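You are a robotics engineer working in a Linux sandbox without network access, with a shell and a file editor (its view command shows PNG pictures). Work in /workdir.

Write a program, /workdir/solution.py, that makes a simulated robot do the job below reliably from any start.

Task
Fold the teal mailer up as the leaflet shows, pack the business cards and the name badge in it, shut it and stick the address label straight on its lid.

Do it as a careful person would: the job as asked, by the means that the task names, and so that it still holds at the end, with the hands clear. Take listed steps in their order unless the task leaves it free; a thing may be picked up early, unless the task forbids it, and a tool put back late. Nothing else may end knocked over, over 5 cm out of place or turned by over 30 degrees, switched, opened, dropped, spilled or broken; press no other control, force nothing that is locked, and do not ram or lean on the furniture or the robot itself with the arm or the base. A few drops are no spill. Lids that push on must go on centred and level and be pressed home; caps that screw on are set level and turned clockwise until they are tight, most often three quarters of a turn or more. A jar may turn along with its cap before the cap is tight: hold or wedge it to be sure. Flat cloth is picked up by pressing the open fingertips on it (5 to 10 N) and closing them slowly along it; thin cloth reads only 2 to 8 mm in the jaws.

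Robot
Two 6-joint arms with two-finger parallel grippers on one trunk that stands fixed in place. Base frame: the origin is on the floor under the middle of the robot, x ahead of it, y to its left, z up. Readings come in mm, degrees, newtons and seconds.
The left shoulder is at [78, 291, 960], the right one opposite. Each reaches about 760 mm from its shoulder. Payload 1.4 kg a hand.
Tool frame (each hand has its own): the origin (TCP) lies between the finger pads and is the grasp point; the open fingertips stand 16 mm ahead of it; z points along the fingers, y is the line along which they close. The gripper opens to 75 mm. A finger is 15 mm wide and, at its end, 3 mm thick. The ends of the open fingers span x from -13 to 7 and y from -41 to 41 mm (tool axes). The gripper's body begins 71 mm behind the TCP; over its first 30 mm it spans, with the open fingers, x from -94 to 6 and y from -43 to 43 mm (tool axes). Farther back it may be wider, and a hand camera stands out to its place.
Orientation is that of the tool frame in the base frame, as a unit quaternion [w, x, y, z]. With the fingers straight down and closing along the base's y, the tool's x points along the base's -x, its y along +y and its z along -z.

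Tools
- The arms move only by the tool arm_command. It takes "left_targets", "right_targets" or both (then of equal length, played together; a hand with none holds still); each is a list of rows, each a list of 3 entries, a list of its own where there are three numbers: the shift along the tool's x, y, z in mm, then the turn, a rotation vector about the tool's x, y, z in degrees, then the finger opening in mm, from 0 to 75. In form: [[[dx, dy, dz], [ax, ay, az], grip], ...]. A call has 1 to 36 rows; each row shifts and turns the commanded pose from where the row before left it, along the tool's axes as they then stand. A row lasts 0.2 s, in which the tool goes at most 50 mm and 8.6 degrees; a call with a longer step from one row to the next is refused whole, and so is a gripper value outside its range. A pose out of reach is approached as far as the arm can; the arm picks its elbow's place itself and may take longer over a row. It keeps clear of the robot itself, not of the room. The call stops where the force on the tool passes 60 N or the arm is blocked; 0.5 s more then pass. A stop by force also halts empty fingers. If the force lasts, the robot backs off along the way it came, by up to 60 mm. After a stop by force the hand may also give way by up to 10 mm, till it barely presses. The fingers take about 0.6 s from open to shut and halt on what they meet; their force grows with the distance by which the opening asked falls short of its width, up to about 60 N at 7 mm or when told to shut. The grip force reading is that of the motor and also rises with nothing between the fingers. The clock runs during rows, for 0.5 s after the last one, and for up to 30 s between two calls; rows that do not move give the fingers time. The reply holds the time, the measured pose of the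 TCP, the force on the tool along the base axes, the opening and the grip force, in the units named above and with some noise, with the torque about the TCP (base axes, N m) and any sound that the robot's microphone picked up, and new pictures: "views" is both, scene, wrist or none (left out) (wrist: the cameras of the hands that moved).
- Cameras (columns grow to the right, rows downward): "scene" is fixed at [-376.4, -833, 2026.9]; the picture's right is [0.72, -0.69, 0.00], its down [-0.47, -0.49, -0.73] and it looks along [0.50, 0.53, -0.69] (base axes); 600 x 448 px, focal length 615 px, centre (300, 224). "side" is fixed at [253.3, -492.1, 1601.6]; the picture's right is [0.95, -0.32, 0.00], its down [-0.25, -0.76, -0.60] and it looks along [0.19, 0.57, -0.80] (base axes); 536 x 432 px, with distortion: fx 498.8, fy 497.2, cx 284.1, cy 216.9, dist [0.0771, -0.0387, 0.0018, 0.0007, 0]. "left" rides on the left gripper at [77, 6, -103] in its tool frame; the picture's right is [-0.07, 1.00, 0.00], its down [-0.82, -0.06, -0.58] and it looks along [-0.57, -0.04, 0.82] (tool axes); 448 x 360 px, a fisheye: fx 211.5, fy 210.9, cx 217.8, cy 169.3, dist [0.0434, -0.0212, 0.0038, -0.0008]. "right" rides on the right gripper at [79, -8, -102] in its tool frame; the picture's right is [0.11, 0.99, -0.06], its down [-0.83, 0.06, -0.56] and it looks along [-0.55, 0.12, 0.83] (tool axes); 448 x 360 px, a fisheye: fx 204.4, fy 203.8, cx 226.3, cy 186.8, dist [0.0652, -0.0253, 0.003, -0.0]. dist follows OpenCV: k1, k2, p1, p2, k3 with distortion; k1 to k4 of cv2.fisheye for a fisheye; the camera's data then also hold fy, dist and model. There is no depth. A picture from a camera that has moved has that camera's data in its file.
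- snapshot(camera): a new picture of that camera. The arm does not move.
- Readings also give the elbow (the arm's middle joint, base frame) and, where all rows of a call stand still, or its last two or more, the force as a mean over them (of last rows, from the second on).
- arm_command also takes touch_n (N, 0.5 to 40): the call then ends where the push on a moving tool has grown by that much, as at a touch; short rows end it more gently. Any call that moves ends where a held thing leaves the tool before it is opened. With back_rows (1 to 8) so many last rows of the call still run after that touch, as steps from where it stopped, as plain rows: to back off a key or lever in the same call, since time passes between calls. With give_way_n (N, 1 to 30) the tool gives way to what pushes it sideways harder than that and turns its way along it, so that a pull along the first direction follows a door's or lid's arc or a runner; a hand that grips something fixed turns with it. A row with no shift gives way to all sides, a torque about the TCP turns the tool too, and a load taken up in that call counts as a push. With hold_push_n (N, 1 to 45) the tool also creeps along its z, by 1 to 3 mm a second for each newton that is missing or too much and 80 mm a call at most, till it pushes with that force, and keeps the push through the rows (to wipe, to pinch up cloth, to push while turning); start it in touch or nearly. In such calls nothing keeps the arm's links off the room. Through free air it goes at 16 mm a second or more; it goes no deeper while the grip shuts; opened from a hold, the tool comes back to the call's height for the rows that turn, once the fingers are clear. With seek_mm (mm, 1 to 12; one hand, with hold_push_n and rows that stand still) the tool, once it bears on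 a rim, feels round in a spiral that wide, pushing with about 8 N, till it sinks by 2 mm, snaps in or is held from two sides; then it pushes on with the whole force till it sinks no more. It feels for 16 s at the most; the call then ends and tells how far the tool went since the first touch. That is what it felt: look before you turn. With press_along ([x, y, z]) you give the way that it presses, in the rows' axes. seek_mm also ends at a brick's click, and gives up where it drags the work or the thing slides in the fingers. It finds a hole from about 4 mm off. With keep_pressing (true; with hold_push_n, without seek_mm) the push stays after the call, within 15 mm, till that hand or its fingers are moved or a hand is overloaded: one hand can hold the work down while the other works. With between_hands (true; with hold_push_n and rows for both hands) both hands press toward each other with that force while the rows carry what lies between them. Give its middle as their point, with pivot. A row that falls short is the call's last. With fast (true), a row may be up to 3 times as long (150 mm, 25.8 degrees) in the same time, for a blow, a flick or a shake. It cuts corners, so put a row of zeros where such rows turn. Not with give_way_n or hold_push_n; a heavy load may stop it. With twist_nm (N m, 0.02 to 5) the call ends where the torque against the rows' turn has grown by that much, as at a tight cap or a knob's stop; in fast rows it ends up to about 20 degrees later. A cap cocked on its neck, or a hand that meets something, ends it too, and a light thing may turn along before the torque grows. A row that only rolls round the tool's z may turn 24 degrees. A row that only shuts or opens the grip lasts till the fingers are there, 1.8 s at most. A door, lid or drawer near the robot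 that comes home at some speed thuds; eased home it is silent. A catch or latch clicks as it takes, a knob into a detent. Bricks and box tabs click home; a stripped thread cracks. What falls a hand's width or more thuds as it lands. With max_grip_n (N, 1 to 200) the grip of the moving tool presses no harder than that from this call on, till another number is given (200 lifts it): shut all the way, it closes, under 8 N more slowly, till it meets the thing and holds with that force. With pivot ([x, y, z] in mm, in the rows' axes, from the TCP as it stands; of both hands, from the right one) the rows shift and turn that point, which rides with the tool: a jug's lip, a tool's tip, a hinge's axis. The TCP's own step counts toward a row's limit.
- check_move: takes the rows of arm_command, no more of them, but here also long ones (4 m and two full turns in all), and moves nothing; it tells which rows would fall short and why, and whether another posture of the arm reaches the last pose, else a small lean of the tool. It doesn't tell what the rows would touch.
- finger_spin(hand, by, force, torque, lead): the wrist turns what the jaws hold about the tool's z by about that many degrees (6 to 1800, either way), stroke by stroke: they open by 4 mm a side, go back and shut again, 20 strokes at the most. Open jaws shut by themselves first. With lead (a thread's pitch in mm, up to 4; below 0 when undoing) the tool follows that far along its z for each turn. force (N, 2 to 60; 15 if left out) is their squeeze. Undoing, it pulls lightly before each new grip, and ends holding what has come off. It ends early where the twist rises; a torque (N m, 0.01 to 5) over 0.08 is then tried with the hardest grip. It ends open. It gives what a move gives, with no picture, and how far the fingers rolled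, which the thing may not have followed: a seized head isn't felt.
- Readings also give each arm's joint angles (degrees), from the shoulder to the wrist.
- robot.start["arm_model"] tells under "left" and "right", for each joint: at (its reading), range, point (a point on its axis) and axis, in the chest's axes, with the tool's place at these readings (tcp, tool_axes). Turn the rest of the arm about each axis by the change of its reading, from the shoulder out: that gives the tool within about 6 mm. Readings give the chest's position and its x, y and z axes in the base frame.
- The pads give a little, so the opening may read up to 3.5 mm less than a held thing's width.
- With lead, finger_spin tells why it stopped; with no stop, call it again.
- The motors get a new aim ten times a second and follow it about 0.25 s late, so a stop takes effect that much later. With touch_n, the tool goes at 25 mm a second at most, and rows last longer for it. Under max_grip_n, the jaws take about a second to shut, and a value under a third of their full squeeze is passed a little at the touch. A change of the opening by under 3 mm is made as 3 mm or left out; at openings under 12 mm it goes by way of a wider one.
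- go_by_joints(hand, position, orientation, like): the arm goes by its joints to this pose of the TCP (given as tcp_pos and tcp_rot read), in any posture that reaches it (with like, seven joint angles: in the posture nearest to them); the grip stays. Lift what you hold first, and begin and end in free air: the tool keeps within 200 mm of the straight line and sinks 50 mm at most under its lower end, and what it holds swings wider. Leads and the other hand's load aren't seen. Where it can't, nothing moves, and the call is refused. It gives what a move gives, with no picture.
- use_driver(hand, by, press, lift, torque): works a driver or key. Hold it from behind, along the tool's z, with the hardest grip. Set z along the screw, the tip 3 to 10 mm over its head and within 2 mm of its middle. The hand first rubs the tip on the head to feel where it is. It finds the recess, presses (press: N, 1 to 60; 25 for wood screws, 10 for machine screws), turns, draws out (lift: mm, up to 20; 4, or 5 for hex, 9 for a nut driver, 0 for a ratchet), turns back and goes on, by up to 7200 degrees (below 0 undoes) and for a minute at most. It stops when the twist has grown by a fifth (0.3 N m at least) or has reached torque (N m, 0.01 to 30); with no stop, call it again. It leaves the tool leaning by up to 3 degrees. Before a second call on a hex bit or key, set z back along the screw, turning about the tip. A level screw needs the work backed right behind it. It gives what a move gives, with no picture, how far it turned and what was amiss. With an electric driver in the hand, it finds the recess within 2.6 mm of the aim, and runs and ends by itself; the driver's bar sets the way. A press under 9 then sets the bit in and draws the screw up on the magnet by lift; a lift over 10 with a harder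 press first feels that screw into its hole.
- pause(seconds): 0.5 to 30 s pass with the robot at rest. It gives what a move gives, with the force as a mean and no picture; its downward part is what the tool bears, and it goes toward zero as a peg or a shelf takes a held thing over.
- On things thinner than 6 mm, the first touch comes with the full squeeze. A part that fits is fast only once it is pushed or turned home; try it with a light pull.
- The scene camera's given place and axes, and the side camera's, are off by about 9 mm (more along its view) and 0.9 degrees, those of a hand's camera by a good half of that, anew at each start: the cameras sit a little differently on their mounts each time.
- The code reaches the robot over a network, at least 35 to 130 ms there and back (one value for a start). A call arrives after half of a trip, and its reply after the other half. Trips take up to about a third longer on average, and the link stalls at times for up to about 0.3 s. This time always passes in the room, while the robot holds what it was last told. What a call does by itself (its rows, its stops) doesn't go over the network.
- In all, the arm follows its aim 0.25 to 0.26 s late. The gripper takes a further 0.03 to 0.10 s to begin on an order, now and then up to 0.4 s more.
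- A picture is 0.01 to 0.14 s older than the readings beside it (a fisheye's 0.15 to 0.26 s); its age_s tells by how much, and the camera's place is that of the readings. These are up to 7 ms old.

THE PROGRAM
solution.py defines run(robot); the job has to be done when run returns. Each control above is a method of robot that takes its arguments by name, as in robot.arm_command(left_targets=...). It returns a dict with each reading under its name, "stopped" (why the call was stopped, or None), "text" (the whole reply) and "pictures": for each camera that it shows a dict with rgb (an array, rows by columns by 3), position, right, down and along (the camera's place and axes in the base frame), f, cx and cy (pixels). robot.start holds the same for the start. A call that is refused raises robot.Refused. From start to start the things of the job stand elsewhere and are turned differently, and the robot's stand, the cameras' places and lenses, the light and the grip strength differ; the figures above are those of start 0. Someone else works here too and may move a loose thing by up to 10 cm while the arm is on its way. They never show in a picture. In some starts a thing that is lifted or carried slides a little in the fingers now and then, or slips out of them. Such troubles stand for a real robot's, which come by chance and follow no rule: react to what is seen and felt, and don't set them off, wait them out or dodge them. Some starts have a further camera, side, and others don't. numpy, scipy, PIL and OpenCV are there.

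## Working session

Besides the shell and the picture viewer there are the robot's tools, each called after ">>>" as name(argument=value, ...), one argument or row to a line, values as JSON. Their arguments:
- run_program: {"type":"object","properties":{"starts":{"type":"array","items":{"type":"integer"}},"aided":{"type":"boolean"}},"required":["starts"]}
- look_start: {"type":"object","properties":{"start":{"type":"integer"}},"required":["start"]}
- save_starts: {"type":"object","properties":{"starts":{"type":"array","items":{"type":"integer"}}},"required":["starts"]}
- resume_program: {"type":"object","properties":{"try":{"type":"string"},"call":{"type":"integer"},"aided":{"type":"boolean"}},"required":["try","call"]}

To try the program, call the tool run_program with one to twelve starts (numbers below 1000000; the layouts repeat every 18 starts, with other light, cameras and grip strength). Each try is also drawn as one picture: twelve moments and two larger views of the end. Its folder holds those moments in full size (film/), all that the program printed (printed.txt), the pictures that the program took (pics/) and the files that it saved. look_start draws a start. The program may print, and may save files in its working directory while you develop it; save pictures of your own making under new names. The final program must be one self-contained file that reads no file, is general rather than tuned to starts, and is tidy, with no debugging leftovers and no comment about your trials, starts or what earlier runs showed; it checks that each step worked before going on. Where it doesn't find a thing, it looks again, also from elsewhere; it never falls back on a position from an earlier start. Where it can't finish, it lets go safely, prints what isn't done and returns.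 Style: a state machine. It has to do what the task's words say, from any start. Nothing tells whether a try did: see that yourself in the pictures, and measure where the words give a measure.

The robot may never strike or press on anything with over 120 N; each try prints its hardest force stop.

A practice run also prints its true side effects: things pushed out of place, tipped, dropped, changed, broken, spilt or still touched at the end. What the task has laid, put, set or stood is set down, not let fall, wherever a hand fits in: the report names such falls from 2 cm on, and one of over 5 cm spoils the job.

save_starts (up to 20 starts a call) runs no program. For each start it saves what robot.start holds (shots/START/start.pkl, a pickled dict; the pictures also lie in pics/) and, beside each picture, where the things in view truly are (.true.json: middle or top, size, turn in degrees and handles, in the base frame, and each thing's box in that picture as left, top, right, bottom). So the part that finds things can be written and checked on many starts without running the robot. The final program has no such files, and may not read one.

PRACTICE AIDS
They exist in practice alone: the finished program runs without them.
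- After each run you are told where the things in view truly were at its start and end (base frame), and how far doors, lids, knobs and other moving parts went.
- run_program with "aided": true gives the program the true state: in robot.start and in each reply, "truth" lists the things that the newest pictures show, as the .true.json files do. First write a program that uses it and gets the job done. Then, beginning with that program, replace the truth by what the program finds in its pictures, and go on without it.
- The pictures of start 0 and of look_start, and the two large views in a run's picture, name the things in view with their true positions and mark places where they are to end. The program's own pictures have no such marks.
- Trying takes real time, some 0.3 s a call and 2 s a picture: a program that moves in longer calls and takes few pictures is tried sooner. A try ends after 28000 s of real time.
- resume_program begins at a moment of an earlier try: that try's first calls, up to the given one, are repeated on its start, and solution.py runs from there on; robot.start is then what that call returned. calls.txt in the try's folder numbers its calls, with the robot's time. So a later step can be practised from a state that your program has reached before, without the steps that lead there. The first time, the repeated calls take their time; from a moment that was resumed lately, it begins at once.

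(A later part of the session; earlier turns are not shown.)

```bash
cd /workdir/s; cat 60_motion.py 72_handling.py 74_worker.py
```

```text
# -------------------------------------------------------------------------------------- moving

Way = namedtuple('Way', 'pose grip force speed', defaults=(0.0, (0, 0, 0), 12.0))
Way.__doc__ = """A waypoint: fingertip pose, opening, force to exert, and mm a row on the way there."""
ROW_SHIFT, ROW_TURN, CALL_ROWS = 48.0, 8.3, 36
LEAST_GRIP, TOUCHING_GRIP, FULL_GRIP = 0.5, 1, 200      # newtons


class Arm:
    """One arm: what it was told, what it reads, and how its readings differ from the truth."""

    def __init__(self, hand, reply):
        self.hand = hand
        self.errors = ERROR_MEAN.copy()
        self.white = white_of(reply['pictures'][hand]['rgb'])
        self.load = None                        # the thing held, posed in the fingertips' frame
        self.squeeze = FULL_GRIP                # the most that the jaws may press
        self.adrift = False                     # after a row that fell short, its command is only roughly known
        self.read(reply)
        self.camera = Camera(reply['pictures'][hand])
        self.mount = inv(self.reading) @ self.camera.told_pose
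        self.aim = Way(self.pose, WIDE_OPEN)
        self.restart()

    def read(self, reply):
        w, x, y, z = reply[self.hand + '_tcp_rot']
        self.reading = (shift(*reply[self.hand + '_tcp_pos']) @ spin(np.degrees(Rotation.from_quat([x, y, z, w]).as_rotvec()))
                        @ shift(0, 0, TIP_BEYOND_TCP))
        self.joints = joints_for(self.hand, self.reading)[0]
        self.width, self.grip_force = reply[self.hand + '_gripper_width'], reply[self.hand + '_gripper_force']

    def restart(self, command=None):
        """Takes the measured pose as the commanded one, as the robot does after a stop."""
        self.command = self.reading if command is None else command
        self.wanted, self.lead = self.joints, np.zeros(6)
        self.aim = Way(self.pose, self.aim.grip)

    @property
    def pose(self):
        return true_tip_pose(self.hand, self.joints, self.errors)

    def held(self):
        """The thing held, posed in the base frame."""
        return self.load._replace(pose=self.pose @ self.load.pose)

    def has_lost_item(self):
        return self.load is not None and self.grip_force < LEAST_GRIP

    def joints_to_reach(self, poses):
        """The motor angles at which the fingertips truly are at these poses."""
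        joints = joints_for(self.hand, poses)[0]
        for _ in range(3):
            nominal = tip_pose(self.hand, joints) @ inv(true_tip_pose(self.hand, joints, self.errors)) @ poses
            joints = joints_for(self.hand, nominal)[0]
        return joints

    def view(self, picture):
        view = View(picture, self.white)
        view.hand, view.joints, view.reading = self.hand, self.joints, self.reading
        self.correct(view)
        return view

    def correct(self, view):
        view.pose = true_camera_pose(self.hand, view.joints, view.told_pose, self.errors)

    def spheres(self, joints, grip, berth=False):
        """The spheres that cover the arm and what it holds."""
        centres, radii = body_spheres(self.hand, joints, grip, berth)
        if self.load is None:
            return centres, radii
        return np.concatenate([centres, carry(tip_pose(self.hand, joints), self.load.corners())], -2), np.r_[radii, [10] * 8]

    def commands(self, ways):
        """Poses to command for these row-sized steps, led ahead for friction and for the force."""
        joints = self.joints_to_reach(np.array([way.pose for way in ways]))
        led = pushing_joints(self.hand, joints, [way.force for way in ways])
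        for row, wanted in zip(led, joints):
            change = wanted - self.wanted
            self.lead = self.lead + np.clip(np.sign(change) * JOINT_DRAG - self.lead, -np.abs(change), np.abs(change))
            self.wanted = wanted
            row += self.lead
        self.aim = ways[-1]
        return tip_pose(self.hand, np.clip(led, JOINT_LOW + 0.7, JOINT_HIGH - 0.7))

    def force_to_move(self, offset):
        """The force at the fingertips that makes the soft joints give by this much."""
        frames = link_frames(self.hand, self.joints)
        levers = joint_torques(self.hand, frames, place(frames[6]), np.eye(3))
        return np.linalg.solve(1000 * np.radians(levers / JOINT_STIFFNESS) @ levers.T + np.eye(3), offset)

    def row_toward(self, pose, grip):
        """One row that goes as far toward a commanded pose as a row may, and whether it arrives."""
        tcp = shift(0, 0, -TIP_BEYOND_TCP)
        step = inv(self.command @ tcp) @ pose @ tcp
        offset, rotvec = place(step), rotvec_of(step)
        excess = max(1.0, norm(offset) / ROW_SHIFT, norm(rotvec) / ROW_TURN)
        self.command = self.command @ tcp @ shift(*offset / excess) @ spin(rotvec / excess) @ inv(tcp)
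        return [(offset / excess).tolist(), (rotvec / excess).tolist(), float(np.clip(grip, 0, WIDE_OPEN))], excess == 1


def in_rows(starts, plans):
    """Cuts the hands' waypoints into steps of one row each, in step with each other."""
    steps = {hand: [] for hand in plans}
    last = dict(starts)
    for ways in zip(*plans.values()):
        legs = [(last[hand], way) for hand, way in zip(plans, ways)]
        count = 1
        for a, b in legs:
            distance, angle = apart(a.pose, b.pose)
            count = max(count, distance / b.speed, angle / min(7.5, 0.6 * b.speed), norm(np.subtract(a.force, b.force)) / 3)
        fractions = np.linspace(0, 1, int(np.ceil(count - 1e-6)) + 1)[1:]
        for hand, (a, b) in zip(plans, legs):
            steps[hand] += [Way(pose, b.grip, a.force + part * np.subtract(b.force, a.force))
                            for pose, part in zip(blend(a.pose, b.pose, fractions), fractions)]
            last[hand] = b
    return steps


def row_named(text, count):
    """The index of the row that a reply's text names first."""
    numbers = [int(word) for word in text.split() if word.isdigit()] + [1]
    return min(numbers[0], count) - 1


def lookout(hand, x, y, height):
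    out = np.array([x - SHOULDER[hand][X], y - SHOULDER[hand][Y], 0])
    return shift(x, y, height) @ facing(-UP + unit(out) * (norm(out) - 220) / 400, -out)


class Hands:
    """Both arms, moved in true fingertip poses and kept clear of what the bench model holds."""

    def __init__(self, robot, bench):
        self.robot, self.bench = robot, bench
        self.arms = {hand: Arm(hand, robot.start) for hand in HANDS}
        self.random = np.random.default_rng(0)
        self.clicks = 0

    def __getitem__(self, hand):
        return self.arms[hand]

    def take(self, reply):
        for arm in self.arms.values():
            if arm.hand + '_tcp_pos' in reply:
                arm.read(reply)
        self.clicks += str(reply.get('heard', '')).count('click')
        return reply

    def look(self, hand):
        return self[hand].view(self.take(self.robot.snapshot(camera=hand))['pictures'][hand])

    def wait(self, seconds):
        self.take(self.robot.pause(seconds=seconds))

    def play(self, steps):
        """Sends row-sized steps in one call; tells how many of them were done."""
        sent = {hand: [self[hand].command] for hand in steps}
        commands = {hand: self[hand].commands(ways) for hand, ways in steps.items()}
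        rows, origins = {hand: [] for hand in steps}, []
        done = 0
        while done < len(next(iter(steps.values()))) and len(origins) < CALL_ROWS:
            arrived = True
            for hand, ways in steps.items():
                row, there = self[hand].row_toward(commands[hand][done], ways[done].grip)
                rows[hand].append(row)
                sent[hand].append(self[hand].command)
                arrived &= there
            origins.append(done)
            done += arrived
        try:
            reply = self.take(self.robot.arm_command(max_grip_n=min(self[hand].squeeze for hand in rows),
                                                     **{hand + '_targets': rows[hand] for hand in rows}))
        except self.robot.Refused as refusal:
            for hand in steps:
                self[hand].restart(sent[hand][0])
            raise Setback(f'a move was refused: {refusal}') from refusal
        for hand in HANDS if reply['stopped'] else ():
            self[hand].restart()
        if self[RIGHT].has_lost_item():
            raise Setback(f'the {self[RIGHT].load.name} slipped')
        if reply['stopped']:
            if 'left the tool' not in reply['stopped']:
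                raise Setback(reply['stopped'])
            return origins[row_named(reply['stopped'], len(origins))] + 1
        shortfalls = [reply[key] for key in reply if 'out of reach' in key]
        if shortfalls:
            for hand in steps:
                self[hand].restart(sent[hand][row_named(shortfalls[0], len(origins))])
                self[hand].adrift = True
            raise Setback('a pose was out of reach')
        return done

    def together(self, plans):
        """Moves the hands through their waypoints, of which each has equally many."""
        steps = in_rows({hand: self[hand].aim for hand in plans}, plans)
        while any(steps.values()):
            done = self.play({hand: ways[:CALL_ROWS] for hand, ways in steps.items()})
            steps = {hand: ways[done:] for hand, ways in steps.items()}

    def follow(self, hand, ways):
        self.together({hand: ways})

    def settle(self, hand, tolerance=1.5):
        """Leads the command on, in free air, till the hand has really arrived."""
        arm = self[hand]
        for _ in range(2):
            if apart(arm.pose, arm.aim.pose)[0] < tolerance:
                return
            arm.lead = np.clip(arm.lead + 0.8 * (arm.wanted - arm.joints), -1.5, 1.5)
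            self.follow(hand, [arm.aim])

    def press_on(self, hand):
        """Leads a pushing hand on by what it lags behind its aim."""
        arm = self[hand]
        goal, push = arm.aim.pose, unit(arm.aim.force)
        for _ in range(3):
            lag = min(place(goal - arm.pose) @ push, 12)
            if lag < 1.2:
                return
            self.follow(hand, [arm.aim._replace(pose=shift(*lag * push) @ arm.aim.pose, speed=5)])

    def steer(self, hand, ways, most):
        """Goes from waypoint to waypoint against a light load, adding what force it takes to pass through them."""
        arm = self[hand]
        extra = np.subtract(arm.aim.force, ways[0].force, dtype=float)
        for way in ways:
            for _ in range(3):
                self.follow(hand, [way._replace(force=way.force + extra)])
                lag = place(way.pose - arm.pose)
                extra += arm.force_to_move(lag * max(0, 1 - 1.5 / norm(lag)))
                extra /= max(1, norm(extra) / most)
                if norm(lag) < 4.5:
                    break
            if norm(lag) > 16:
                raise Setback(f'something holds the {hand} hand back')

    def grasp(self, hand, width, force):
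        """Takes a carton without denting it.

        The jaws move by 3 mm at least. So they halt just outside the carton and take one such step,
        from a little nearer each time, till they press hard enough to lift it.
        """
        arm, pose, outside = self[hand], self[hand].aim.pose, width + 2.6
        for _ in range(12):
            self.follow(hand, [Way(pose, outside)] * 3)
            if arm.grip_force > TOUCHING_GRIP:          # the fingertips drag on the bench
                pose = shift(0, 0, 1) @ pose
            else:
                arm.squeeze, opening, outside = TOUCHING_GRIP, arm.width - 1.35, outside - 0.5
                self.follow(hand, [Way(pose, opening)] * 3)
                LOG('g', arm.width, arm.grip_force)
                if arm.grip_force > 0.45 * force:
                    arm.squeeze, opening = force, arm.width + 0.7       # too small a change to move the jaws
                    self.follow(hand, [Way(shift(0, 0, 10) @ pose, opening)])
                    LOG('grasp', arm.width - opening, arm.width, arm.grip_force)
                    if arm.grip_force > 0.4 * force:
                        return
                    self.follow(hand, [Way(pose, opening)])
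            self.follow(hand, [Way(pose, width + 14)] * 2)
            arm.squeeze = FULL_GRIP
        raise Setback(f'the {hand} hand finds nothing to hold')

    def let_go(self, hand, slack):
        """Halves a hand's push and squeeze without moving it, opens the jaws, and ends the push."""
        arm = self[hand]
        here, opening = arm.pose, min(arm.width + slack, WIDE_OPEN)
        eased = Way(blend(arm.aim.pose, here, [0.55])[0], max(arm.width - 3.2, arm.aim.grip), 0.5 * np.array(arm.aim.force))
        self.follow(hand, [eased] * 2 + [eased._replace(grip=opening)] * 3 + [Way(here, opening)])

    def clearance(self, hand, joints, grip):
        """The least gap between an arm at these angles and anything else."""
        other = self[OTHER[hand]]
        centres, radii = other.spheres(joints_for(other.hand, np.array([other.pose, other.command]))[0], other.width, True)
        obstacle = np.vstack([centres[0], centres[1, BERTH]]), np.r_[radii, radii[BERTH]]
        return np.concatenate([np.minimum(self.bench.clearance(*self[hand].spheres(part, grip)),
                                          sphere_gap(self[hand].spheres(part, grip, True), obstacle))
                               for part in np.array_split(joints, len(joints) // 200 + 1)])

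    def route(self, hand, goal, grip, margin):
        """A clear way through joint space to a pose, as a list of joint angles, or None."""
        ends = np.array([self[hand].aim.pose, goal])
        count = 260
        vias = blend(*ends, np.clip(self.random.uniform(-0.3, 1.3, count), 0, 1))
        vias[:, :3, 3] += (self.random.normal([-20, -30 * SIDE[hand], 70], 70, (count, 3))
                           * self.random.uniform(0.2, 1.6, (count, 1)))
        backed = [pose for d in (25, 60, 110) for end in ends for pose in (shift(0, 0, d) @ end, end @ shift(0, 0, -d))]
        nodes, reach = joints_for(hand, np.concatenate([ends, backed, vias]))
        gaps = self.clearance(hand, nodes, grip)

        def is_clear(joints):
            away = norm(place(tip_pose(hand, joints))[:, None] - place(ends), axis=-1)
            return self.clearance(hand, joints, grip) > np.minimum((gaps[:2] - 3 + 0.2 * away).min(1), margin)

        nodes = nodes[(is_clear(nodes) & (reach > 7)) | (np.arange(len(nodes)) < 2)]
        tips = place(tip_pose(hand, nodes))
        lengths = norm(tips[:, None] - tips, axis=-1) + 2 * np.abs(nodes[:, None] - nodes).max(-1)
        costs, checked = lengths + 60, set()
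        for _ in range(500):
            total, before = csgraph.dijkstra(costs, indices=0, return_predecessors=True)
            if np.isinf(total[1]):
                break
            chain = [1]
            while chain[0]:
                chain.insert(0, before[chain[0]])
            for a, b in zip(chain, chain[1:]):
                if (a, b) not in checked and not is_clear(np.linspace(nodes[a], nodes[b], int(lengths[a, b] / 14) + 3)).all():
                    costs[a, b] = costs[b, a] = np.inf
                    costs[:, [node for node in (a, b) if node > 1]] += 12
                    break
                checked.add((a, b))
            else:
                return nodes[chain]
        return None

    def go(self, hand, pose, grip=None, speed=36.0):
        """Takes a hand through free air to a pose."""
        grip = self[hand].aim.grip if grip is None else grip
        if joints_for(hand, pose)[1] < -3:
            raise Setback('a pose is out of reach')
        for margin in (22, 12, 6):
            route = self.route(hand, pose, grip, margin)
            if route is not None:
                break
        else:
            raise Setback('there is no clear way')
        poses = tip_pose(hand, np.vstack([np.linspace(a, b, 120) for a, b in zip(route, route[1:])]))
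        steps = inv(poses[:-1]) @ poses[1:]
        effort = np.r_[0, np.cumsum(np.maximum(norm(place(steps), axis=1) / speed, norm(rotvec_of(steps), axis=1) / 7.2))]
        paces = np.r_[0.35, 0.7, np.ones(int(effort[-1])), 0.6, 0.3, 0.1]
        marks = np.searchsorted(effort, np.cumsum(paces)[:-1] / paces.sum() * effort[-1])
        self.follow(hand, [Way(step, grip, speed=ROW_SHIFT) for step in list(poses[marks]) + [pose]])

    def park(self, hand):
        self.go(hand, lookout(hand, 300, -380 * SIDE[hand], 1020))

    def realign(self, hand):
        """Gives a hand in free air a known command again, in the usual posture, and parks it."""
        arm = self[hand]
        arm.restart()
        x, y, z, w = Rotation.from_matrix(arm.command[:3, :3]).as_quat()
        try:
            self.take(self.robot.go_by_joints(hand=hand, position=place(arm.command @ shift(0, 0, -TIP_BEYOND_TCP)).tolist(),
                                              orientation=[w, x, y, z], like=np.insert(arm.joints, 2, 0).tolist()))
        except self.robot.Refused as refusal:
            print(f'the {hand} hand goes on from where it reads: {refusal}')
        arm.adrift = False
        self.park(hand)

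    def make_way(self, hand, poses):
        """Parks the other hand if it is in the way of these poses."""
        other = self[OTHER[hand]]
        spheres = self[hand].spheres(joints_for(hand, poses)[0], WIDE_OPEN / 2, True)
        if sphere_gap(spheres, other.spheres(other.joints, other.width, True)).min() < 25:
            self.park(other.hand)


# ----------------------------------------------------------------------- moves in a thing's frame

def on_item(item, half_turn, tilt):
    """A grip across an item's width, with the hand leaning back along its length."""
    return turn(Z, half_turn) @ shift(2, 0, 3 + 7 * abs(sin(tilt)) - item.size[Z]) @ turn(Y, 180 - tilt)


def pick_script(hand, item, hold):
    """Brings the open jaws down round an item."""
    wide = min(item.size[Y] + 22, WIDE_OPEN)
    return [Step(hand, [Way(shift(0, 0, 45) @ hold, wide)], True), Step(hand, [Way(hold, wide, speed=10)] * 2)]


def put_script(hand, grip, hold, depth, seat=np.eye(4)):
    """Brings an item in along its length, so much above its seat, and sets it down."""
    def at(x, z, opening=grip, back=0.0, speed=8):
        return Way(seat @ shift(x, 0, z) @ hold @ shift(0, 0, -back), opening, speed=speed)

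    loose = min(grip + 16, WIDE_OPEN)
    return [Step(hand, [at(-24, depth + 8)], True),
            Step(hand, [at(-3, depth), at(-3, depth / 2), at(0, 2.5), at(0, 2.5)]),
            Step(hand, [at(0, 2.5, loose)] * 4 + [at(0, depth - 15, loose, 25, 12)])]


def seat_in_mailer(item):
    """Where an item's top belongs: against the back wall, clear of where the wings and the flap come down."""
    return shift({CARDS: 34, BADGE: -38}[item.name], HALF_DEPTH - item.size[X] / 2, item.size[Z] + CARD / 2) @ turn(Z, 90)


def rake_frames(item, headings):
    """Frames beyond the item's edges in these directions from its middle, with x pointing away from it."""
    edges = np.minimum(*(item.size[:2, None] / 2 / np.maximum(np.abs([cos(headings), sin(headings)]), 0.01)))
    return item.pose @ turn(Z, headings) @ shift(edges + 8, 0, 0)


def rake_script(hand, length, tilt, roll):
    """The shut fingers bear on an item's edge from beyond it and draw it along."""
    def at(x, z, tilt):
        return shift(x, 0, z) @ turn(Y, 180 - tilt) @ turn(Z, roll)

    after, end = min(tilt, max(tilt - 15, 15)), -length - 12
    return [Step(hand, [Way(at(-10, 35, tilt))], True),
            Step(hand, [Way(at(2, 5, tilt)), Way(at(2, -7, tilt), force=down(1.5)), Way(at(end, -8, after), force=down(1.5), speed=9),
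                        Way(at(end + 5, -6, after)), Way(at(end + 5, 40, after))])]


def on_label(x, z, swing, pitch, side, back=0.0):
    """Jaws round the label's free end; with a swing they come from aside and take a corner."""
    corner = -16 * np.clip(swing / 30, -1, 1)
    return shift(x, corner, z) @ turn(Z, swing) @ tip(-back, 0, 0, (cos(pitch), 0, -sin(pitch)), (0, side, 0))


def peel_script(hand, swing, pitch, side):
    def at(x, z, back=0.0, pitch=pitch):
        return on_label(x, z, swing, pitch, side, back)

    return [Step(hand, [Way(at(-27, 14, 38), 26)], True),
            Step(hand, [Way(at(-27, 2, 24), 24), Way(at(-27, 0), 24, speed=8), Way(at(-27, 0), 24)]),
            Step(hand, [Way(at(-27, 0), 12)] + [Way(at(-27, 0))] * 4
                 + [Way(at(-25, 10), speed=5), Way(at(-21, 25), speed=5), Way(at(-17, 45), speed=5), Way(at(-20, 85), speed=8)])]


def lay_script(hand, swing, side):
    """Rolls the label down from its far end; the other hand pins it while the jaws draw off."""
    def at(x, z, pitch, back=0.0):
        return on_label(x, z, swing, pitch, side, back)

    return ([Step(hand, [Way(at(-19, 65, 18))], True)],
            [Step(hand, [Way(at(-19, 50, 30), speed=8)] + [Way(at(*stage), speed=5) for stage in ((-19, 36, 30), (-24, 20, 25), (-28, 6, 22))])],
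            [Step(hand, [Way(at(-28, 9, 22), 12)] * 4 + [Way(at(-28, 9, 22, 30), 12, speed=5), Way(at(-28, 35, 22, 70), 12)])])


def pin_steps(hand, seat):
    """Steps that hold the label's far half down on the lid, and that leave it."""
    high, on = (leaning(hand, *place(seat @ shift(16, 0, z)), 0.9) for z in (35, 1))
    return [Step(hand, [Way(high), Way(on), Way(on, force=down(6))], True)], [Step(hand, [Way(on), Way(high)])]


# ------------------------------------------------------------------------------ playing scripts

LEANS = np.array([0, -6, 6, -12, 12, -18, 18, -24, 24.0])      # about the line on which the jaws close
NO_LEAN = LEANS[:1]


def key_ways(script, hand):
    """Poses and openings that stand for all of a hand's waypoints."""
    ways = [way for step in script if step.hand == hand for way in step.ways]
    marks = np.array([(way.pose[:3] * [70, 70, 70, 1]).ravel() for way in ways])
    chosen = [0]
    while (gaps := norm(marks[:, None] - marks[chosen], axis=-1).min(1)).max() > 22:
        chosen.append(gaps.argmax())
    return np.array([ways[k].pose for k in chosen]), np.array([ways[k].grip for k in chosen])


def crossing(script, frames):
    """For each frame, the strain of a gripper coming close to the other arm in a script."""
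    latest, gaps = {}, np.inf
    for step in script:
        for way in (step.ways[0], step.ways[len(step.ways) // 2], step.ways[-1]):
            joints = pushing_joints(step.hand, joints_for(step.hand, frames @ way.pose)[0], frames[..., :3, :3] @ way.force)
            centres, radii = body_spheres(step.hand, joints, way.grip, True)
            latest[step.hand] = [(centres[..., part, :], radii[part]) for part in (GRIPPER, BERTH)]
            for (gripper, _), (_, berth) in itertools.permutations(latest.values(), 2):
                gaps = np.minimum(gaps, sphere_gap(gripper, berth))
    return 2 * np.clip(10 - gaps, 0, 10)


class Worker:
    """Judges where a script can be played, and plays it."""

    def __init__(self, hands):
        self.hands, self.bench = hands, hands.bench

    def strains(self, hand, poses, grips, ignoring, frames=None, blocks=()):
        """For each pose: 0 if it is well in reach and clear of everything, else the more the worse."""
        joints, margin = joints_for(hand, poses)
        centres, radii = body_spheres(hand, joints, grips)
        gaps = (self.bench.distance(centres, ignoring) - radii).min(-1)
        above = np.delete(self.bench.above_top(centres) - radii, TIP_SPHERES, -1).min(-1)
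        for block in blocks:
            hand_gaps = distance_to_block(carry(inv(frames), centres), *block) - radii
            gaps = np.minimum(gaps, 7 + np.delete(hand_gaps, TIP_SPHERES, -1).min(-1) / 3)
        return 4 * np.maximum(6 - margin, 0) + 3 * np.maximum(12 - gaps, 0) + 3 * np.maximum(2 - above, 0)

    def judge(self, script, frames, ignoring, leans=NO_LEAN, blocks=()):
        """For each frame, the strain of a script played there, and each hand's best lean."""
        total, best, frames = 0, {}, frames[..., None, :, :]
        for hand in {step.hand for step in script}:
            poses, grips = key_ways(script, hand)
            strains = np.array([self.strains(hand, frames @ poses @ turn(Y, lean), grips, ignoring, frames, blocks).max(-1)
                                + 0.6 * abs(lean) for lean in leans])
            total, best[hand] = total + strains.min(0), leans[strains.argmin(0)]
        return total, best

    def judge_at_mailer(self, script, sites, leans=LEANS):
        """Judges a script in the mailer's frame; a lid that it leaves standing is in the wrists' way."""
        bent = [PANEL[name] for step in script for name in step.folds]
        standing = MOVED_BY[:, PANEL['lid']] & ~MOVED_BY[:, bent].any(1)
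        blocks = list(itertools.compress(self.bench.mailer.moved(np.eye(4)).blocks(), standing))
        strains, best = self.judge(script, sites, self.bench.movable, leans, blocks)
        return strains + crossing(script, sites), best

    def sweeps(self, script, frame, leans):
        """For each hand, the spheres (x, y, z, radius) that cover its arm's way through a script."""
        spheres = {}
        for hand, lean in leans.items():
            poses, grips = key_ways(script, hand)
            centres, radii = body_spheres(hand, joints_for(hand, frame @ poses @ turn(Y, lean))[0], grips)
            spheres[hand] = np.c_[centres.reshape(-1, 3), np.tile(radii, len(poses))]
        return spheres

    def withdraw(self, hand):
        """Lets go of the mailer, if the hand is at it, and draws the fingers out the way they point."""
        arm = self.hands[hand]
        if self.bench.clearance(*arm.spheres(arm.joints, arm.width)) > 20:
            return
        here, opening = arm.pose, min(arm.width + 22, WIDE_OPEN) if arm.width > arm.aim.grip + 0.3 else arm.width
        poses = shift(*(60 * unit(UP * np.c_[[0.3, 0.8, 2, 6]] - here[:3, 2])).T) @ here
        strains = self.strains(hand, poses, opening, (MAILER,) + ITEMS)
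        self.hands.follow(hand, [Way(here, arm.aim.grip)] + [Way(here, opening)] * 3 + [Way(poses[strains.argmin()], opening)])

    def play(self, script, frame, leans=None):
        for step in script:
            lean = turn(Y, leans[step.hand] if leans else 0)
            ways = [way._replace(pose=frame @ way.pose @ lean, force=frame[:3, :3] @ way.force) for way in step.ways]
            if step.routed:
                self.hands.go(step.hand, ways[0].pose, ways[0].grip)
                self.hands.settle(step.hand)
                ways = ways[1:]
            if step.steer:
                self.hands.steer(step.hand, ways, step.steer)
            else:
                self.hands.follow(step.hand, ways)
            if step.firm:
                self.hands.press_on(step.hand)
            if step.width and not step.width[0] < self.hands[step.hand].width < step.width[1]:
                raise Setback(f'the {step.hand} hand does not hold what it should')
            if step.rest:
                self.hands.wait(step.rest)
            self.bench.mailer = self.bench.mailer.folded(step.folds)
```

```bash
cd /workdir/s; cat 20_arm.py 65_eyes.py 50_bench.py
```

```text
# ------------------------------------------------------------------------------------ the arms

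SHOULDER = {LEFT: np.array([60, 300, 959.9]), RIGHT: np.array([60, -300, 959.9])}
LINKS = np.array([20.0, 264.0, 252.24, 74.0])
ELBOW_BEND = 13.76
LONGEST_SPAN = 513.0        # of upper arm and forearm: any straighter, and the elbow may flip
TIP_ASIDE, TIP_AHEAD, TIP_BEYOND_TCP = 44.0, 182.3, 16.0
JOINT_LOW = np.array([-148.0, -88, ELBOW_BEND + 4, -88, 2, -118])
JOINT_HIGH = np.array([173.0, 118, 175, 88, 178, 118])
JOINT_AXIS = (Z, Y, Y, Y, X, Z)
JOINT_STIFFNESS = np.radians([80.0, 80, 80, 10, 10, 10])      # N m for each degree of lag
JOINT_DRAG = np.array([0.13, 0.37, 0.25, 0.28, 0.26, 0.22])   # lag that friction causes
MASSES = ((1, 1.47, (0, 0, 132)), (2, 0.98, (0, 0, 126)), (3, 0.47, (-50, 0, 59)),
          (4, 0.4, (0, 0, 0)), (5, 0.75, (0, 0, 71)))         # link, kg, place on the link
WIDE_OPEN = 75.0

# The robot's shape, as spheres (x, y, z, radius) in the frames of its links, and as blocks.
FINGER_SPHERES = np.array([(2, 1, -4, 4), (-2, 2, -13, 7), (-16, 3, -25, 8), (-1, 3, -26, 8),
                           (-28, 6, -38, 10), (-4, 6, -41, 10), (-42, 12, -54, 14),
                           (-8, 13, -61, 15), (-62, 14, -66, 13), (-83, 14, -70, 13)], float)
HAND_SPHERES = np.array([(-44, 0, z, 30) for z in (-116, -150, -185)]
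                        + [(x, y, -89, 15) for x in (-80, -43, -6) for y in (-36, 0, 36)]
                        + [(-78, 0, -111, 16), (5, 0, -138, 9), (40, 0, -138, 9), (86, 0, -136, 20)], float)
LINK_SPHERES = {3: np.array([(-45, 0, 66, 42), (-65, 0, 66, 42), (0, 0, 0, 48), (-50, 0, 20, 36)], float),
                2: np.array([(0, 0, z, 42) for z in (0, 50, 100, 150, 200)], float)}
BERTH_SPHERES = {1: np.array([(0, 0, z, 52) for z in (-30, 20, 80, 140, 200)], float),     # kept free of the other arm
                 2: np.array([(0, 0, z, 74) for z in (0, 45, 90, 135)], float)}
TIP_SPHERES, GRIPPER, BERTH = np.r_[0:4, 10:14], slice(0, 40), slice(45, 54)      # parts of what body_spheres gives
TRUNK_BLOCKS = ((shift(25, 0, 868), (145, 445, 30)), (shift(25, 0, 830), (138, 410, 30)),
                (shift(0, 0, 600), (70, 70, 260)), (shift(-60, 0, 1300), (45, 45, 420)),
                (shift(75, 300, 945), (42, 42, 55)), (shift(75, -300, 945), (42, 42, 55)))

# An arm's errors: joint zeros, base shift, base tilt, sag, play, and its camera's mount.
ZEROS, BASE, TILT, SAG, PLAY, MOUNT = (slice(a, b) for a, b in itertools.pairwise((0, 6, 9, 11, 15, 17, 23)))
ERROR_MEAN = np.r_[np.zeros(9), 0, -0.9, 0.02, 0.02, 0.3, 0.3, 0.13, 0.1, np.zeros(6)]
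ERROR_SPREAD = np.r_[0.5, 0.5, 0.5, 1.5, 1.5, 3, 5, 3, 2.5, 0.35, 0.45, 0.02, 0.03, 0.08, 0.12, 0.1, 0.07,
                     3, 3, 5.5, 0.35, 0.35, 0.35]


def link_frames(hand, joints):
    """Frames of the six links and, last, of the fingertips: (..., 7, 4, 4)."""
    q, s = np.moveaxis(np.asarray(joints, float), -1, 0), SIDE[hand]
    steps = (shift(*SHOULDER[hand]) @ turn(Z, s * q[0]), shift(LINKS[0], 0, 0) @ turn(Y, q[1]),
             shift(0, 0, LINKS[1]) @ turn(Y, q[2] - ELBOW_BEND),
             shift(0, 0, LINKS[2]) @ turn(Y, q[3] + ELBOW_BEND),
             shift(0, 0, LINKS[3]) @ turn(X, s * (q[4] - 90)), turn(Z, s * q[5]),
             shift(TIP_ASIDE, 0, TIP_AHEAD))
    return np.stack(list(itertools.accumulate(steps, np.matmul)), -3)


def tip_pose(hand, joints):
    return link_frames(hand, joints)[..., 6, :, :]


def joints_for(hand, pose):
    """Joint angles for a fingertip pose, and their margin to the limits (below 0: out of reach)."""
    wrist = place(pose @ shift(-TIP_ASIDE, 0, -TIP_AHEAD)) - SHOULDER[hand]
    heading = atan(wrist[..., 1], wrist[..., 0])
    local = turn(Z, -heading) @ pose
    pitch = atan(local[..., 0, 2], local[..., 2, 2]) % 360
    swing = -np.degrees(np.arcsin(np.clip(local[..., 1, 2], -1, 1)))
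    roll = atan(local[..., 1, 0], local[..., 1, 1])
    out = np.hypot(wrist[..., 0], wrist[..., 1]) - LINKS[0] - LINKS[3] * sin(pitch)
    up = wrist[..., 2] - LINKS[3] * cos(pitch)
    span = np.hypot(out, up)
    cosine = (np.minimum(span, LONGEST_SPAN) ** 2 - LINKS[1] ** 2 - LINKS[2] ** 2) / (2 * LINKS[1] * LINKS[2])
    elbow = np.degrees(np.arccos(np.clip(cosine, -1, 1)))
    lift = atan(out, up) - atan(LINKS[2] * sin(elbow), LINKS[1] + LINKS[2] * cos(elbow))
    s = SIDE[hand]
    joints = np.stack([s * heading, lift, elbow + ELBOW_BEND, pitch - lift - elbow - ELBOW_BEND,
                       90 + s * swing, s * roll], -1)
    return joints, np.minimum(np.minimum(joints - JOINT_LOW, JOINT_HIGH - joints).min(-1), LONGEST_SPAN - span)


def joint_torques(hand, frames, point, force):
    """Torques (N m) about the joints' axes of a force that acts at a point."""
    s = SIDE[hand]
    axes = np.stack([frames[..., j, :3, axis] for j, axis in enumerate(JOINT_AXIS)], -2)
    moments = np.cross(point[..., None, :] - frames[..., :6, :3, 3], np.asarray(force)[..., None, :])
    return (axes * moments).sum(-1) * [s, 1, 1, 1, s, s] / 1000


def pushing_joints(hand, joints, force):
    """The angles to command for an arm that stands at these angles to exert a force with its fingertips."""
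    frames = link_frames(hand, joints)
    return joints + joint_torques(hand, frames, place(frames[..., 6, :, :]), force) / JOINT_STIFFNESS


def true_tip_pose(hand, joints, errors):
    """Where the fingertips really are when the motors read these angles."""
    frames = link_frames(hand, joints)
    load = sum(joint_torques(hand, frames, place(frames[..., link, :, :] @ shift(*at)), -9.81 * kg * UP)
               * (np.arange(6) <= link) for link, kg, at in MASSES)
    bent = joints + errors[ZEROS]
    bent[..., 1:5] += errors[SAG] * load[..., 1:5]
    bent[..., 3:5] += errors[PLAY] * np.tanh(load[..., 3:5] / 0.1)
    base = shift(*SHOULDER[hand] + errors[BASE]) @ spin(np.r_[errors[TILT], 0]) @ shift(*-SHOULDER[hand])
    return base @ tip_pose(hand, bent)


def body_spheres(hand, joints, grip, berth=False):
    """Centres (..., n, 3) and radii (n) of the spheres that cover an arm, fingers first."""
    frames = link_frames(hand, joints)
    tip, half = frames[..., 6, :, :], np.asarray(grip) / 2
    parts = [(tip @ shift(0, half, 0), FINGER_SPHERES), (tip @ shift(0, -half, 0), FINGER_SPHERES * [1, -1, 1, 1]),
             (tip, HAND_SPHERES)] + [(frames[..., link, :, :], balls) for link, balls in LINK_SPHERES.items()]
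    if berth:
        parts += [(frames[..., link, :, :], balls) for link, balls in BERTH_SPHERES.items()]
    return (np.concatenate([carry(frame, balls[:, :3]) for frame, balls in parts], -2),
            np.concatenate([balls[:, 3] for _, balls in parts]))


def sphere_gap(first, second):
    """The least gap between two sets of spheres."""
    (a, a_radii), (b, b_radii) = first, second
    squares = (a * a).sum(-1)[..., None] + (b * b).sum(-1)[..., None, :] - 2 * a @ np.swapaxes(b, -1, -2)
    return (np.sqrt(np.maximum(squares, 0)) - a_radii[:, None] - b_radii).min((-1, -2))


# ------------------------------------------------------------------------------------- looking

SIGHT_LINE = 19                                 # the middle of the unhidden field, above a camera's axis
SURE = 0.28                                     # least score of a thing that is really seen


class Eyes:
    """Keeps the bench model true, with the cameras on the hands."""
    LOOKOUTS = ((330, 480), (430, 300), (400, 100), (300, 30), (300, 200))

    def __init__(self, hands):
        self.hands, self.bench, self.random = hands, hands.bench, hands.random
        self.fixed = {'floor'}                  # creases that can no longer move

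    def look_round(self, hand):
        views = []
        for x, y in self.LOOKOUTS:
            self.hands.go(hand, lookout(hand, x, -y * SIDE[hand], 1000), WIDE_OPEN)
            views.append(self.hands.look(hand))
        return views

    def calibration_poses(self, hand, blank, count):
        """Varied poses over the blank from which a hand's camera sees most of it."""
        arm, random, tries = self.hands[hand], self.random, 5000
        tips = random.uniform([300, -170, 70], [560, 170, 230], (tries, 3))
        tips += [0, place(blank)[Y] / 2 - 60 * SIDE[hand], place(blank)[Z]]
        poses = (shift(*tips.T) @ turn(X, SIDE[hand] * random.uniform(-15, 65, tries))
                 @ turn(Y, 180 - random.uniform(-15, 55, tries)) @ turn(Z, random.uniform(-180, 180, tries)))
        joints, margin = joints_for(hand, poses)
        seen = arm.camera.share_seen(poses @ arm.mount, carry(blank, EDGE_POINTS[::12]))
        good = np.flatnonzero((margin > 8) & (seen > 0.5))
        good = good[self.hands.clearance(hand, joints[good], WIDE_OPEN) > 25]
        if len(good) < count:
            raise Setback('the blank lies out of sight')
        scaled, chosen = joints[good] / [15, 15, 25, 35, 25, 50], [0]
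        while len(chosen) < count:
            chosen.append(norm(scaled[:, None] - scaled[chosen], axis=-1).min(1).argmax())
        left, tour, at = list(good[chosen]), [], arm.joints
        while left:
            tour.append(left.pop(np.abs(joints[left] - at).max(1).argmin()))
            at = joints[tour[-1]]
        return poses[tour]

    def circle_blank(self, hand):
        """One hand's pictures of the bench and the flat blank, and the blank's rough pose."""
        views = self.look_round(hand)
        (share, blank), view = max(((find_blank(view, self.bench.height), view) for view in views), key=lambda f: f[0][0])
        if share < 0.4:
            raise Setback('no flat mailer is to be seen')
        blank = view.pose @ inv(sight_blank(view, blank).camera)
        self.bench.corner[Z, 3] = place(blank)[Z]
        over_blank = norm(GRID[..., :2] - place(blank)[:2], axis=-1) < 120
        self.bench.set_clutter(np.where(over_blank, 20, self.bench.clutter))
        for pose in self.calibration_poses(hand, blank, 30):
            self.hands.go(hand, pose)
            views.append(self.hands.look(hand))
        self.hands.park(hand)
        return views, blank

    def survey(self):
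        """Calibrates both arms on the flat blank, finds the things and maps the bench."""
        hands, bench = self.hands, self.bench
        for hand in sorted(HANDS, key=lambda hand: SIDE[hand] * place(hands[hand].pose)[Y]):
            hands.park(hand)
        (left, blank), (right, _) = (self.circle_blank(hand) for hand in HANDS)
        guesses = {view: find_blank(view, bench.height)[1] for view in left + right}
        for _ in range(2):
            surveys = [ArmSurvey(views, [sight_blank(view, guesses[view]) for view in views]) for views in (left, right)]
            (hands[LEFT].errors, hands[RIGHT].errors), blank = calibrate(surveys, blank)
            for view in guesses:
                hands[view.hand].correct(view)
                guesses[view] = blank
        for survey in surveys:
            arm = hands[survey.hand]
            arm.aim = Way(arm.pose, WIDE_OPEN)
            if ((survey.misses(arm.errors, blank) ** 2).sum(1) > 40).mean() > 0.25:
                raise Setback('the pictures of the blank do not agree')
        bench.mailer = Mailer(blank)
        bench.corner[Z, 3] = place(blank)[Z] - CARD / 2
        wide = len(self.LOOKOUTS)
        for name in (CARDS, BADGE, LABEL):
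            top = bench.height + LOOKS[FEEDER if name == LABEL else name].size[Z]
            if not (self.spot(name, left[:wide] + right[:wide], top) or self.spot(name, left + right, top, SURE / 2)):
                raise Setback(f'no {name} to be seen')
        bench.corner, heights = map_bench(left + right, bench.mailer, bench.things.values())
        bench.set_clutter(heights)

    def viewpoint(self, hand, points, direction, distance):
        """A pose from which a hand's camera sees some points from about this direction and distance, or None."""
        arm, random, count = self.hands[hand], self.random, 1500
        toward = unit(unit(direction) + random.normal(0, 0.3, (count, 3)) * random.uniform(0, 1.6, (count, 1)))
        ranges = distance * random.uniform(0.92, 1.35, count)
        cameras = (shift(*((points.min(0) + points.max(0)) / 2 + toward * ranges[:, None]).T)
                   @ turn(Z, atan(toward[:, Y], toward[:, X])) @ turn(Y, 180 + np.degrees(np.arccos(toward[:, Z])))
                   @ turn(Z, random.uniform(0, 360, count)) @ turn(X, -SIGHT_LINE))
        poses = cameras @ inv(arm.mount)
        joints, margin = joints_for(hand, poses)
        costs = (60 * norm(toward - unit(direction), axis=1) + 40 * np.abs(ranges / distance - 1) + 0.12 * np.abs(joints[:, 5])
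                 + 0.05 * np.abs(joints - arm.joints).max(1) - 150 * arm.camera.share_seen(cameras, points))
        costs[(margin < 8) | (self.hands.clearance(hand, joints, WIDE_OPEN) < 32)] = np.inf
        return None if np.isinf(costs.min()) else poses[costs.argmin()]

    def aim(self, hand, points, direction, distance):
        """Points a hand's camera at some points, from farther off where there is no room at this distance."""
        for farther in (1, 1.3, 1.6, 2):
            pose = self.viewpoint(hand, points, direction, farther * distance)
            if pose is not None:
                self.hands.go(hand, pose, WIDE_OPEN)
                return
        raise Setback('there is no place to look from')

    def note(self, thing):
        if thing.name == LABEL and place(thing.pose)[Z] > self.bench.height + LOOKS[FEEDER].size[Z] - 7:
            if thing.pose[:3, 0] @ self.bench.corner[:3, 0] < 0:
                thing = thing._replace(pose=thing.pose @ turn(Z, 180))
            self.bench.things[FEEDER] = Thing(FEEDER, thing.pose @ shift(FEEDER_BEHIND_LABEL, 0, 0), 1.0)
        self.bench.things[thing.name] = thing
        return thing

    def spot(self, name, views, top, least=SURE):
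        """Searches pictures for a thing whose top lies at this height, and notes it."""
        score, thing = max((spot_thing(name, view, top) for view in views), key=lambda find: find[0])
        return self.note(thing) if score > least else None

    def find(self, name, hand):
        """A close look at a thing; where it is not, wider looks from other sides."""
        top = place(self.bench.things[name].pose)[Z]
        for distance, stray in ((210, 0), (320, 0), (320, 0.5), (360, 0.5), (360, 0.8)):
            for _ in range(2):
                last = place(self.bench.things[name].pose)
                direction = UP + 0.3 * unit(SHOULDER[hand] - last) + self.random.normal(0, stray, 3) * [1, 1, 0]
                self.aim(hand, last[None], direction, distance)
                thing = self.spot(name, [self.hands.look(hand)], top)
                if thing is None:
                    break
                if distance == 210 and norm(place(thing.pose) - last) < 40:
                    return thing
                distance, stray = 210, 0
        raise Setback(f'no {name} to be seen')

    def still_there(self, name, hand):
        """Whether, seen from where the hand is, a thing lies where it lay before."""
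        before = self.bench.things[name]
        share, thing = fit_thing(before, [self.hands.look(hand)])
        return share > 0.45 and norm(place(thing.pose) - place(before.pose)) < 7

    def slip_of_label(self, holder):
        """How the held label has shifted and turned in the jaws, as the other hand sees it against the lid."""
        label, hand = self.hands[holder].held(), OTHER[holder]
        finds = [(0.45, label)]
        for distance in (200, 240, 220, 270, 250, 300, 330):
            pose = self.viewpoint(hand, label.corners(), UP + 0.3 * (label.pose[:3, 2] - [0, SIDE[hand], 0]), distance)
            if pose is None or unit(place(pose @ self.hands[hand].mount - label.pose)) @ label.pose[:3, 2] < 0.55:
                continue
            self.hands.go(hand, pose, WIDE_OPEN)
            view = self.hands.look(hand)
            finds += [fit_thing(label._replace(pose=label.pose @ shift(-27, 0, 0) @ turn(Z, yaw) @ shift(27, 0, 0)), [view], (6, 6, 3, 5, 5, 8))
                      for yaw in (0, -8, 8, -16, 16, -24, 24)]
            if max(share for share, _ in finds) > 0.7:
                break
        _, seen = max(finds, key=lambda find: find[0])
        slip = inv(label.pose) @ seen.pose
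        LOG('held', len(finds) // 7, '%.2f' % _, place(slip), rotvec_of(slip))
        return shift(*place(slip)[:2], 0) @ turn(Z, yaw_of(slip))

    def watch(self, unsure=()):
        """The free hands bring the mailer's model up to date, from other places where need be; gives their views."""
        seen = self.bench.mailer
        free = sorted((hand for hand in HANDS if self.hands[hand].load is None), key=lambda hand: apart(self.hands[hand].pose, seen.pose))
        for stray in (0, 0.2, 0.4, 0.6):
            aimed_at, points = seen, seen.edges()[0][::10]
            for hand in free:
                self.aim(hand, points, self.random.normal((-0.35, -0.7 * SIDE[hand], 1), (stray, stray, 0)),
                         150 + 0.28 * norm(np.ptp(points, axis=0)) + 100 * stray)
            views = [self.hands.look(hand) for hand in free]
            error, seen = self.track(views, unsure)
            if error < 0.12:
                self.bench.mailer = seen
                if apart(seen.pose, aimed_at.pose)[0] < 40:
                    return views
        raise Setback('the mailer is not to be made out')

    def track(self, views, unsure):
        held = [self.hands[hand].held() for hand in HANDS if self.hands[hand].load]
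        packed = [item._replace(pose=self.bench.mailer.pose @ item.pose) for item in self.bench.packed.values()]
        for view, thing in itertools.product(views, [*self.bench.things.values(), *held, *packed]):
            view.overlook(thing)
        return find_mailer(self.bench.mailer, views, set(unsure) - self.fixed, set(PANEL) - self.fixed, self.random)


# ----------------------------------------------------------------------------------- the bench

CELL = 10.0
GRID_X, GRID_Y, GRID_Z = np.arange(100, 901, CELL), np.arange(-800, 801, CELL), np.arange(0, 401, CELL)
GRID = level_points(GRID_X, GRID_Y, 0)
LOW_CLUTTER, TALL_CLUTTER = 40, 320     # heights taken for what lies in front and stands at the back
BACK_OF_BENCH = 375
MAILER = 'mailer'


class Bench:
    """What is known of the bench: its top, and all that stands on it."""

    def __init__(self):
        self.corner = shift(200, 800, SHOULDER[LEFT][Z] - 200)      # front left, x pointing back
        self.mailer = None
        self.things = {}
        self.packed = {}                # the items in the mailer, posed in its frame
        self.vain_tries = Counter()     # at setting each item aside, in a row
        self.set_clutter(np.where(GRID[..., X] > 650, 400, 80))

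    @property
    def height(self):
        return place(self.corner)[Z]

    @property
    def movable(self):
        """What need not be kept clear of in planning, since it can be got out of the way."""
        return (MAILER,) + tuple(name for name in ITEMS if self.vain_tries[name] < 3)

    def set_clutter(self, heights):
        """Takes the height of what stands on each cell, and reckons the distances from it."""
        self.clutter = heights
        self.distances = CELL * (ndimage.distance_transform_edt(GRID_Z >= heights[..., None]) - 0.5).astype(np.float32)

    def inset(self, points):
        """How far points lie within the edges of the top."""
        local = (points - place(self.corner)) @ self.corner[:3, :3]
        return np.minimum(local[..., X], -local[..., Y])

    def distance(self, points, ignoring=()):
        """Distance from the clutter, the robot's trunk, the things and the mailer."""
        blocks = list(TRUNK_BLOCKS) + [thing.block() for name, thing in self.things.items() if name not in ignoring]
        if self.mailer and MAILER not in ignoring:
            blocks += self.mailer.blocks()
        cells = np.moveaxis(points - [GRID_X[0], GRID_Y[0], self.height], -1, 0) / CELL
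        distance = ndimage.map_coordinates(self.distances, cells, order=1, mode='nearest')
        for block in blocks:
            distance = np.minimum(distance, distance_to_block(points, *block))
        return distance

    def above_top(self, points):
        return np.hypot(np.maximum(points[..., Z] - self.height, 0), np.minimum(self.inset(points), 0))

    def clearance(self, centres, radii):
        return (np.minimum(self.distance(centres), self.above_top(centres)) - radii).min(-1)
```

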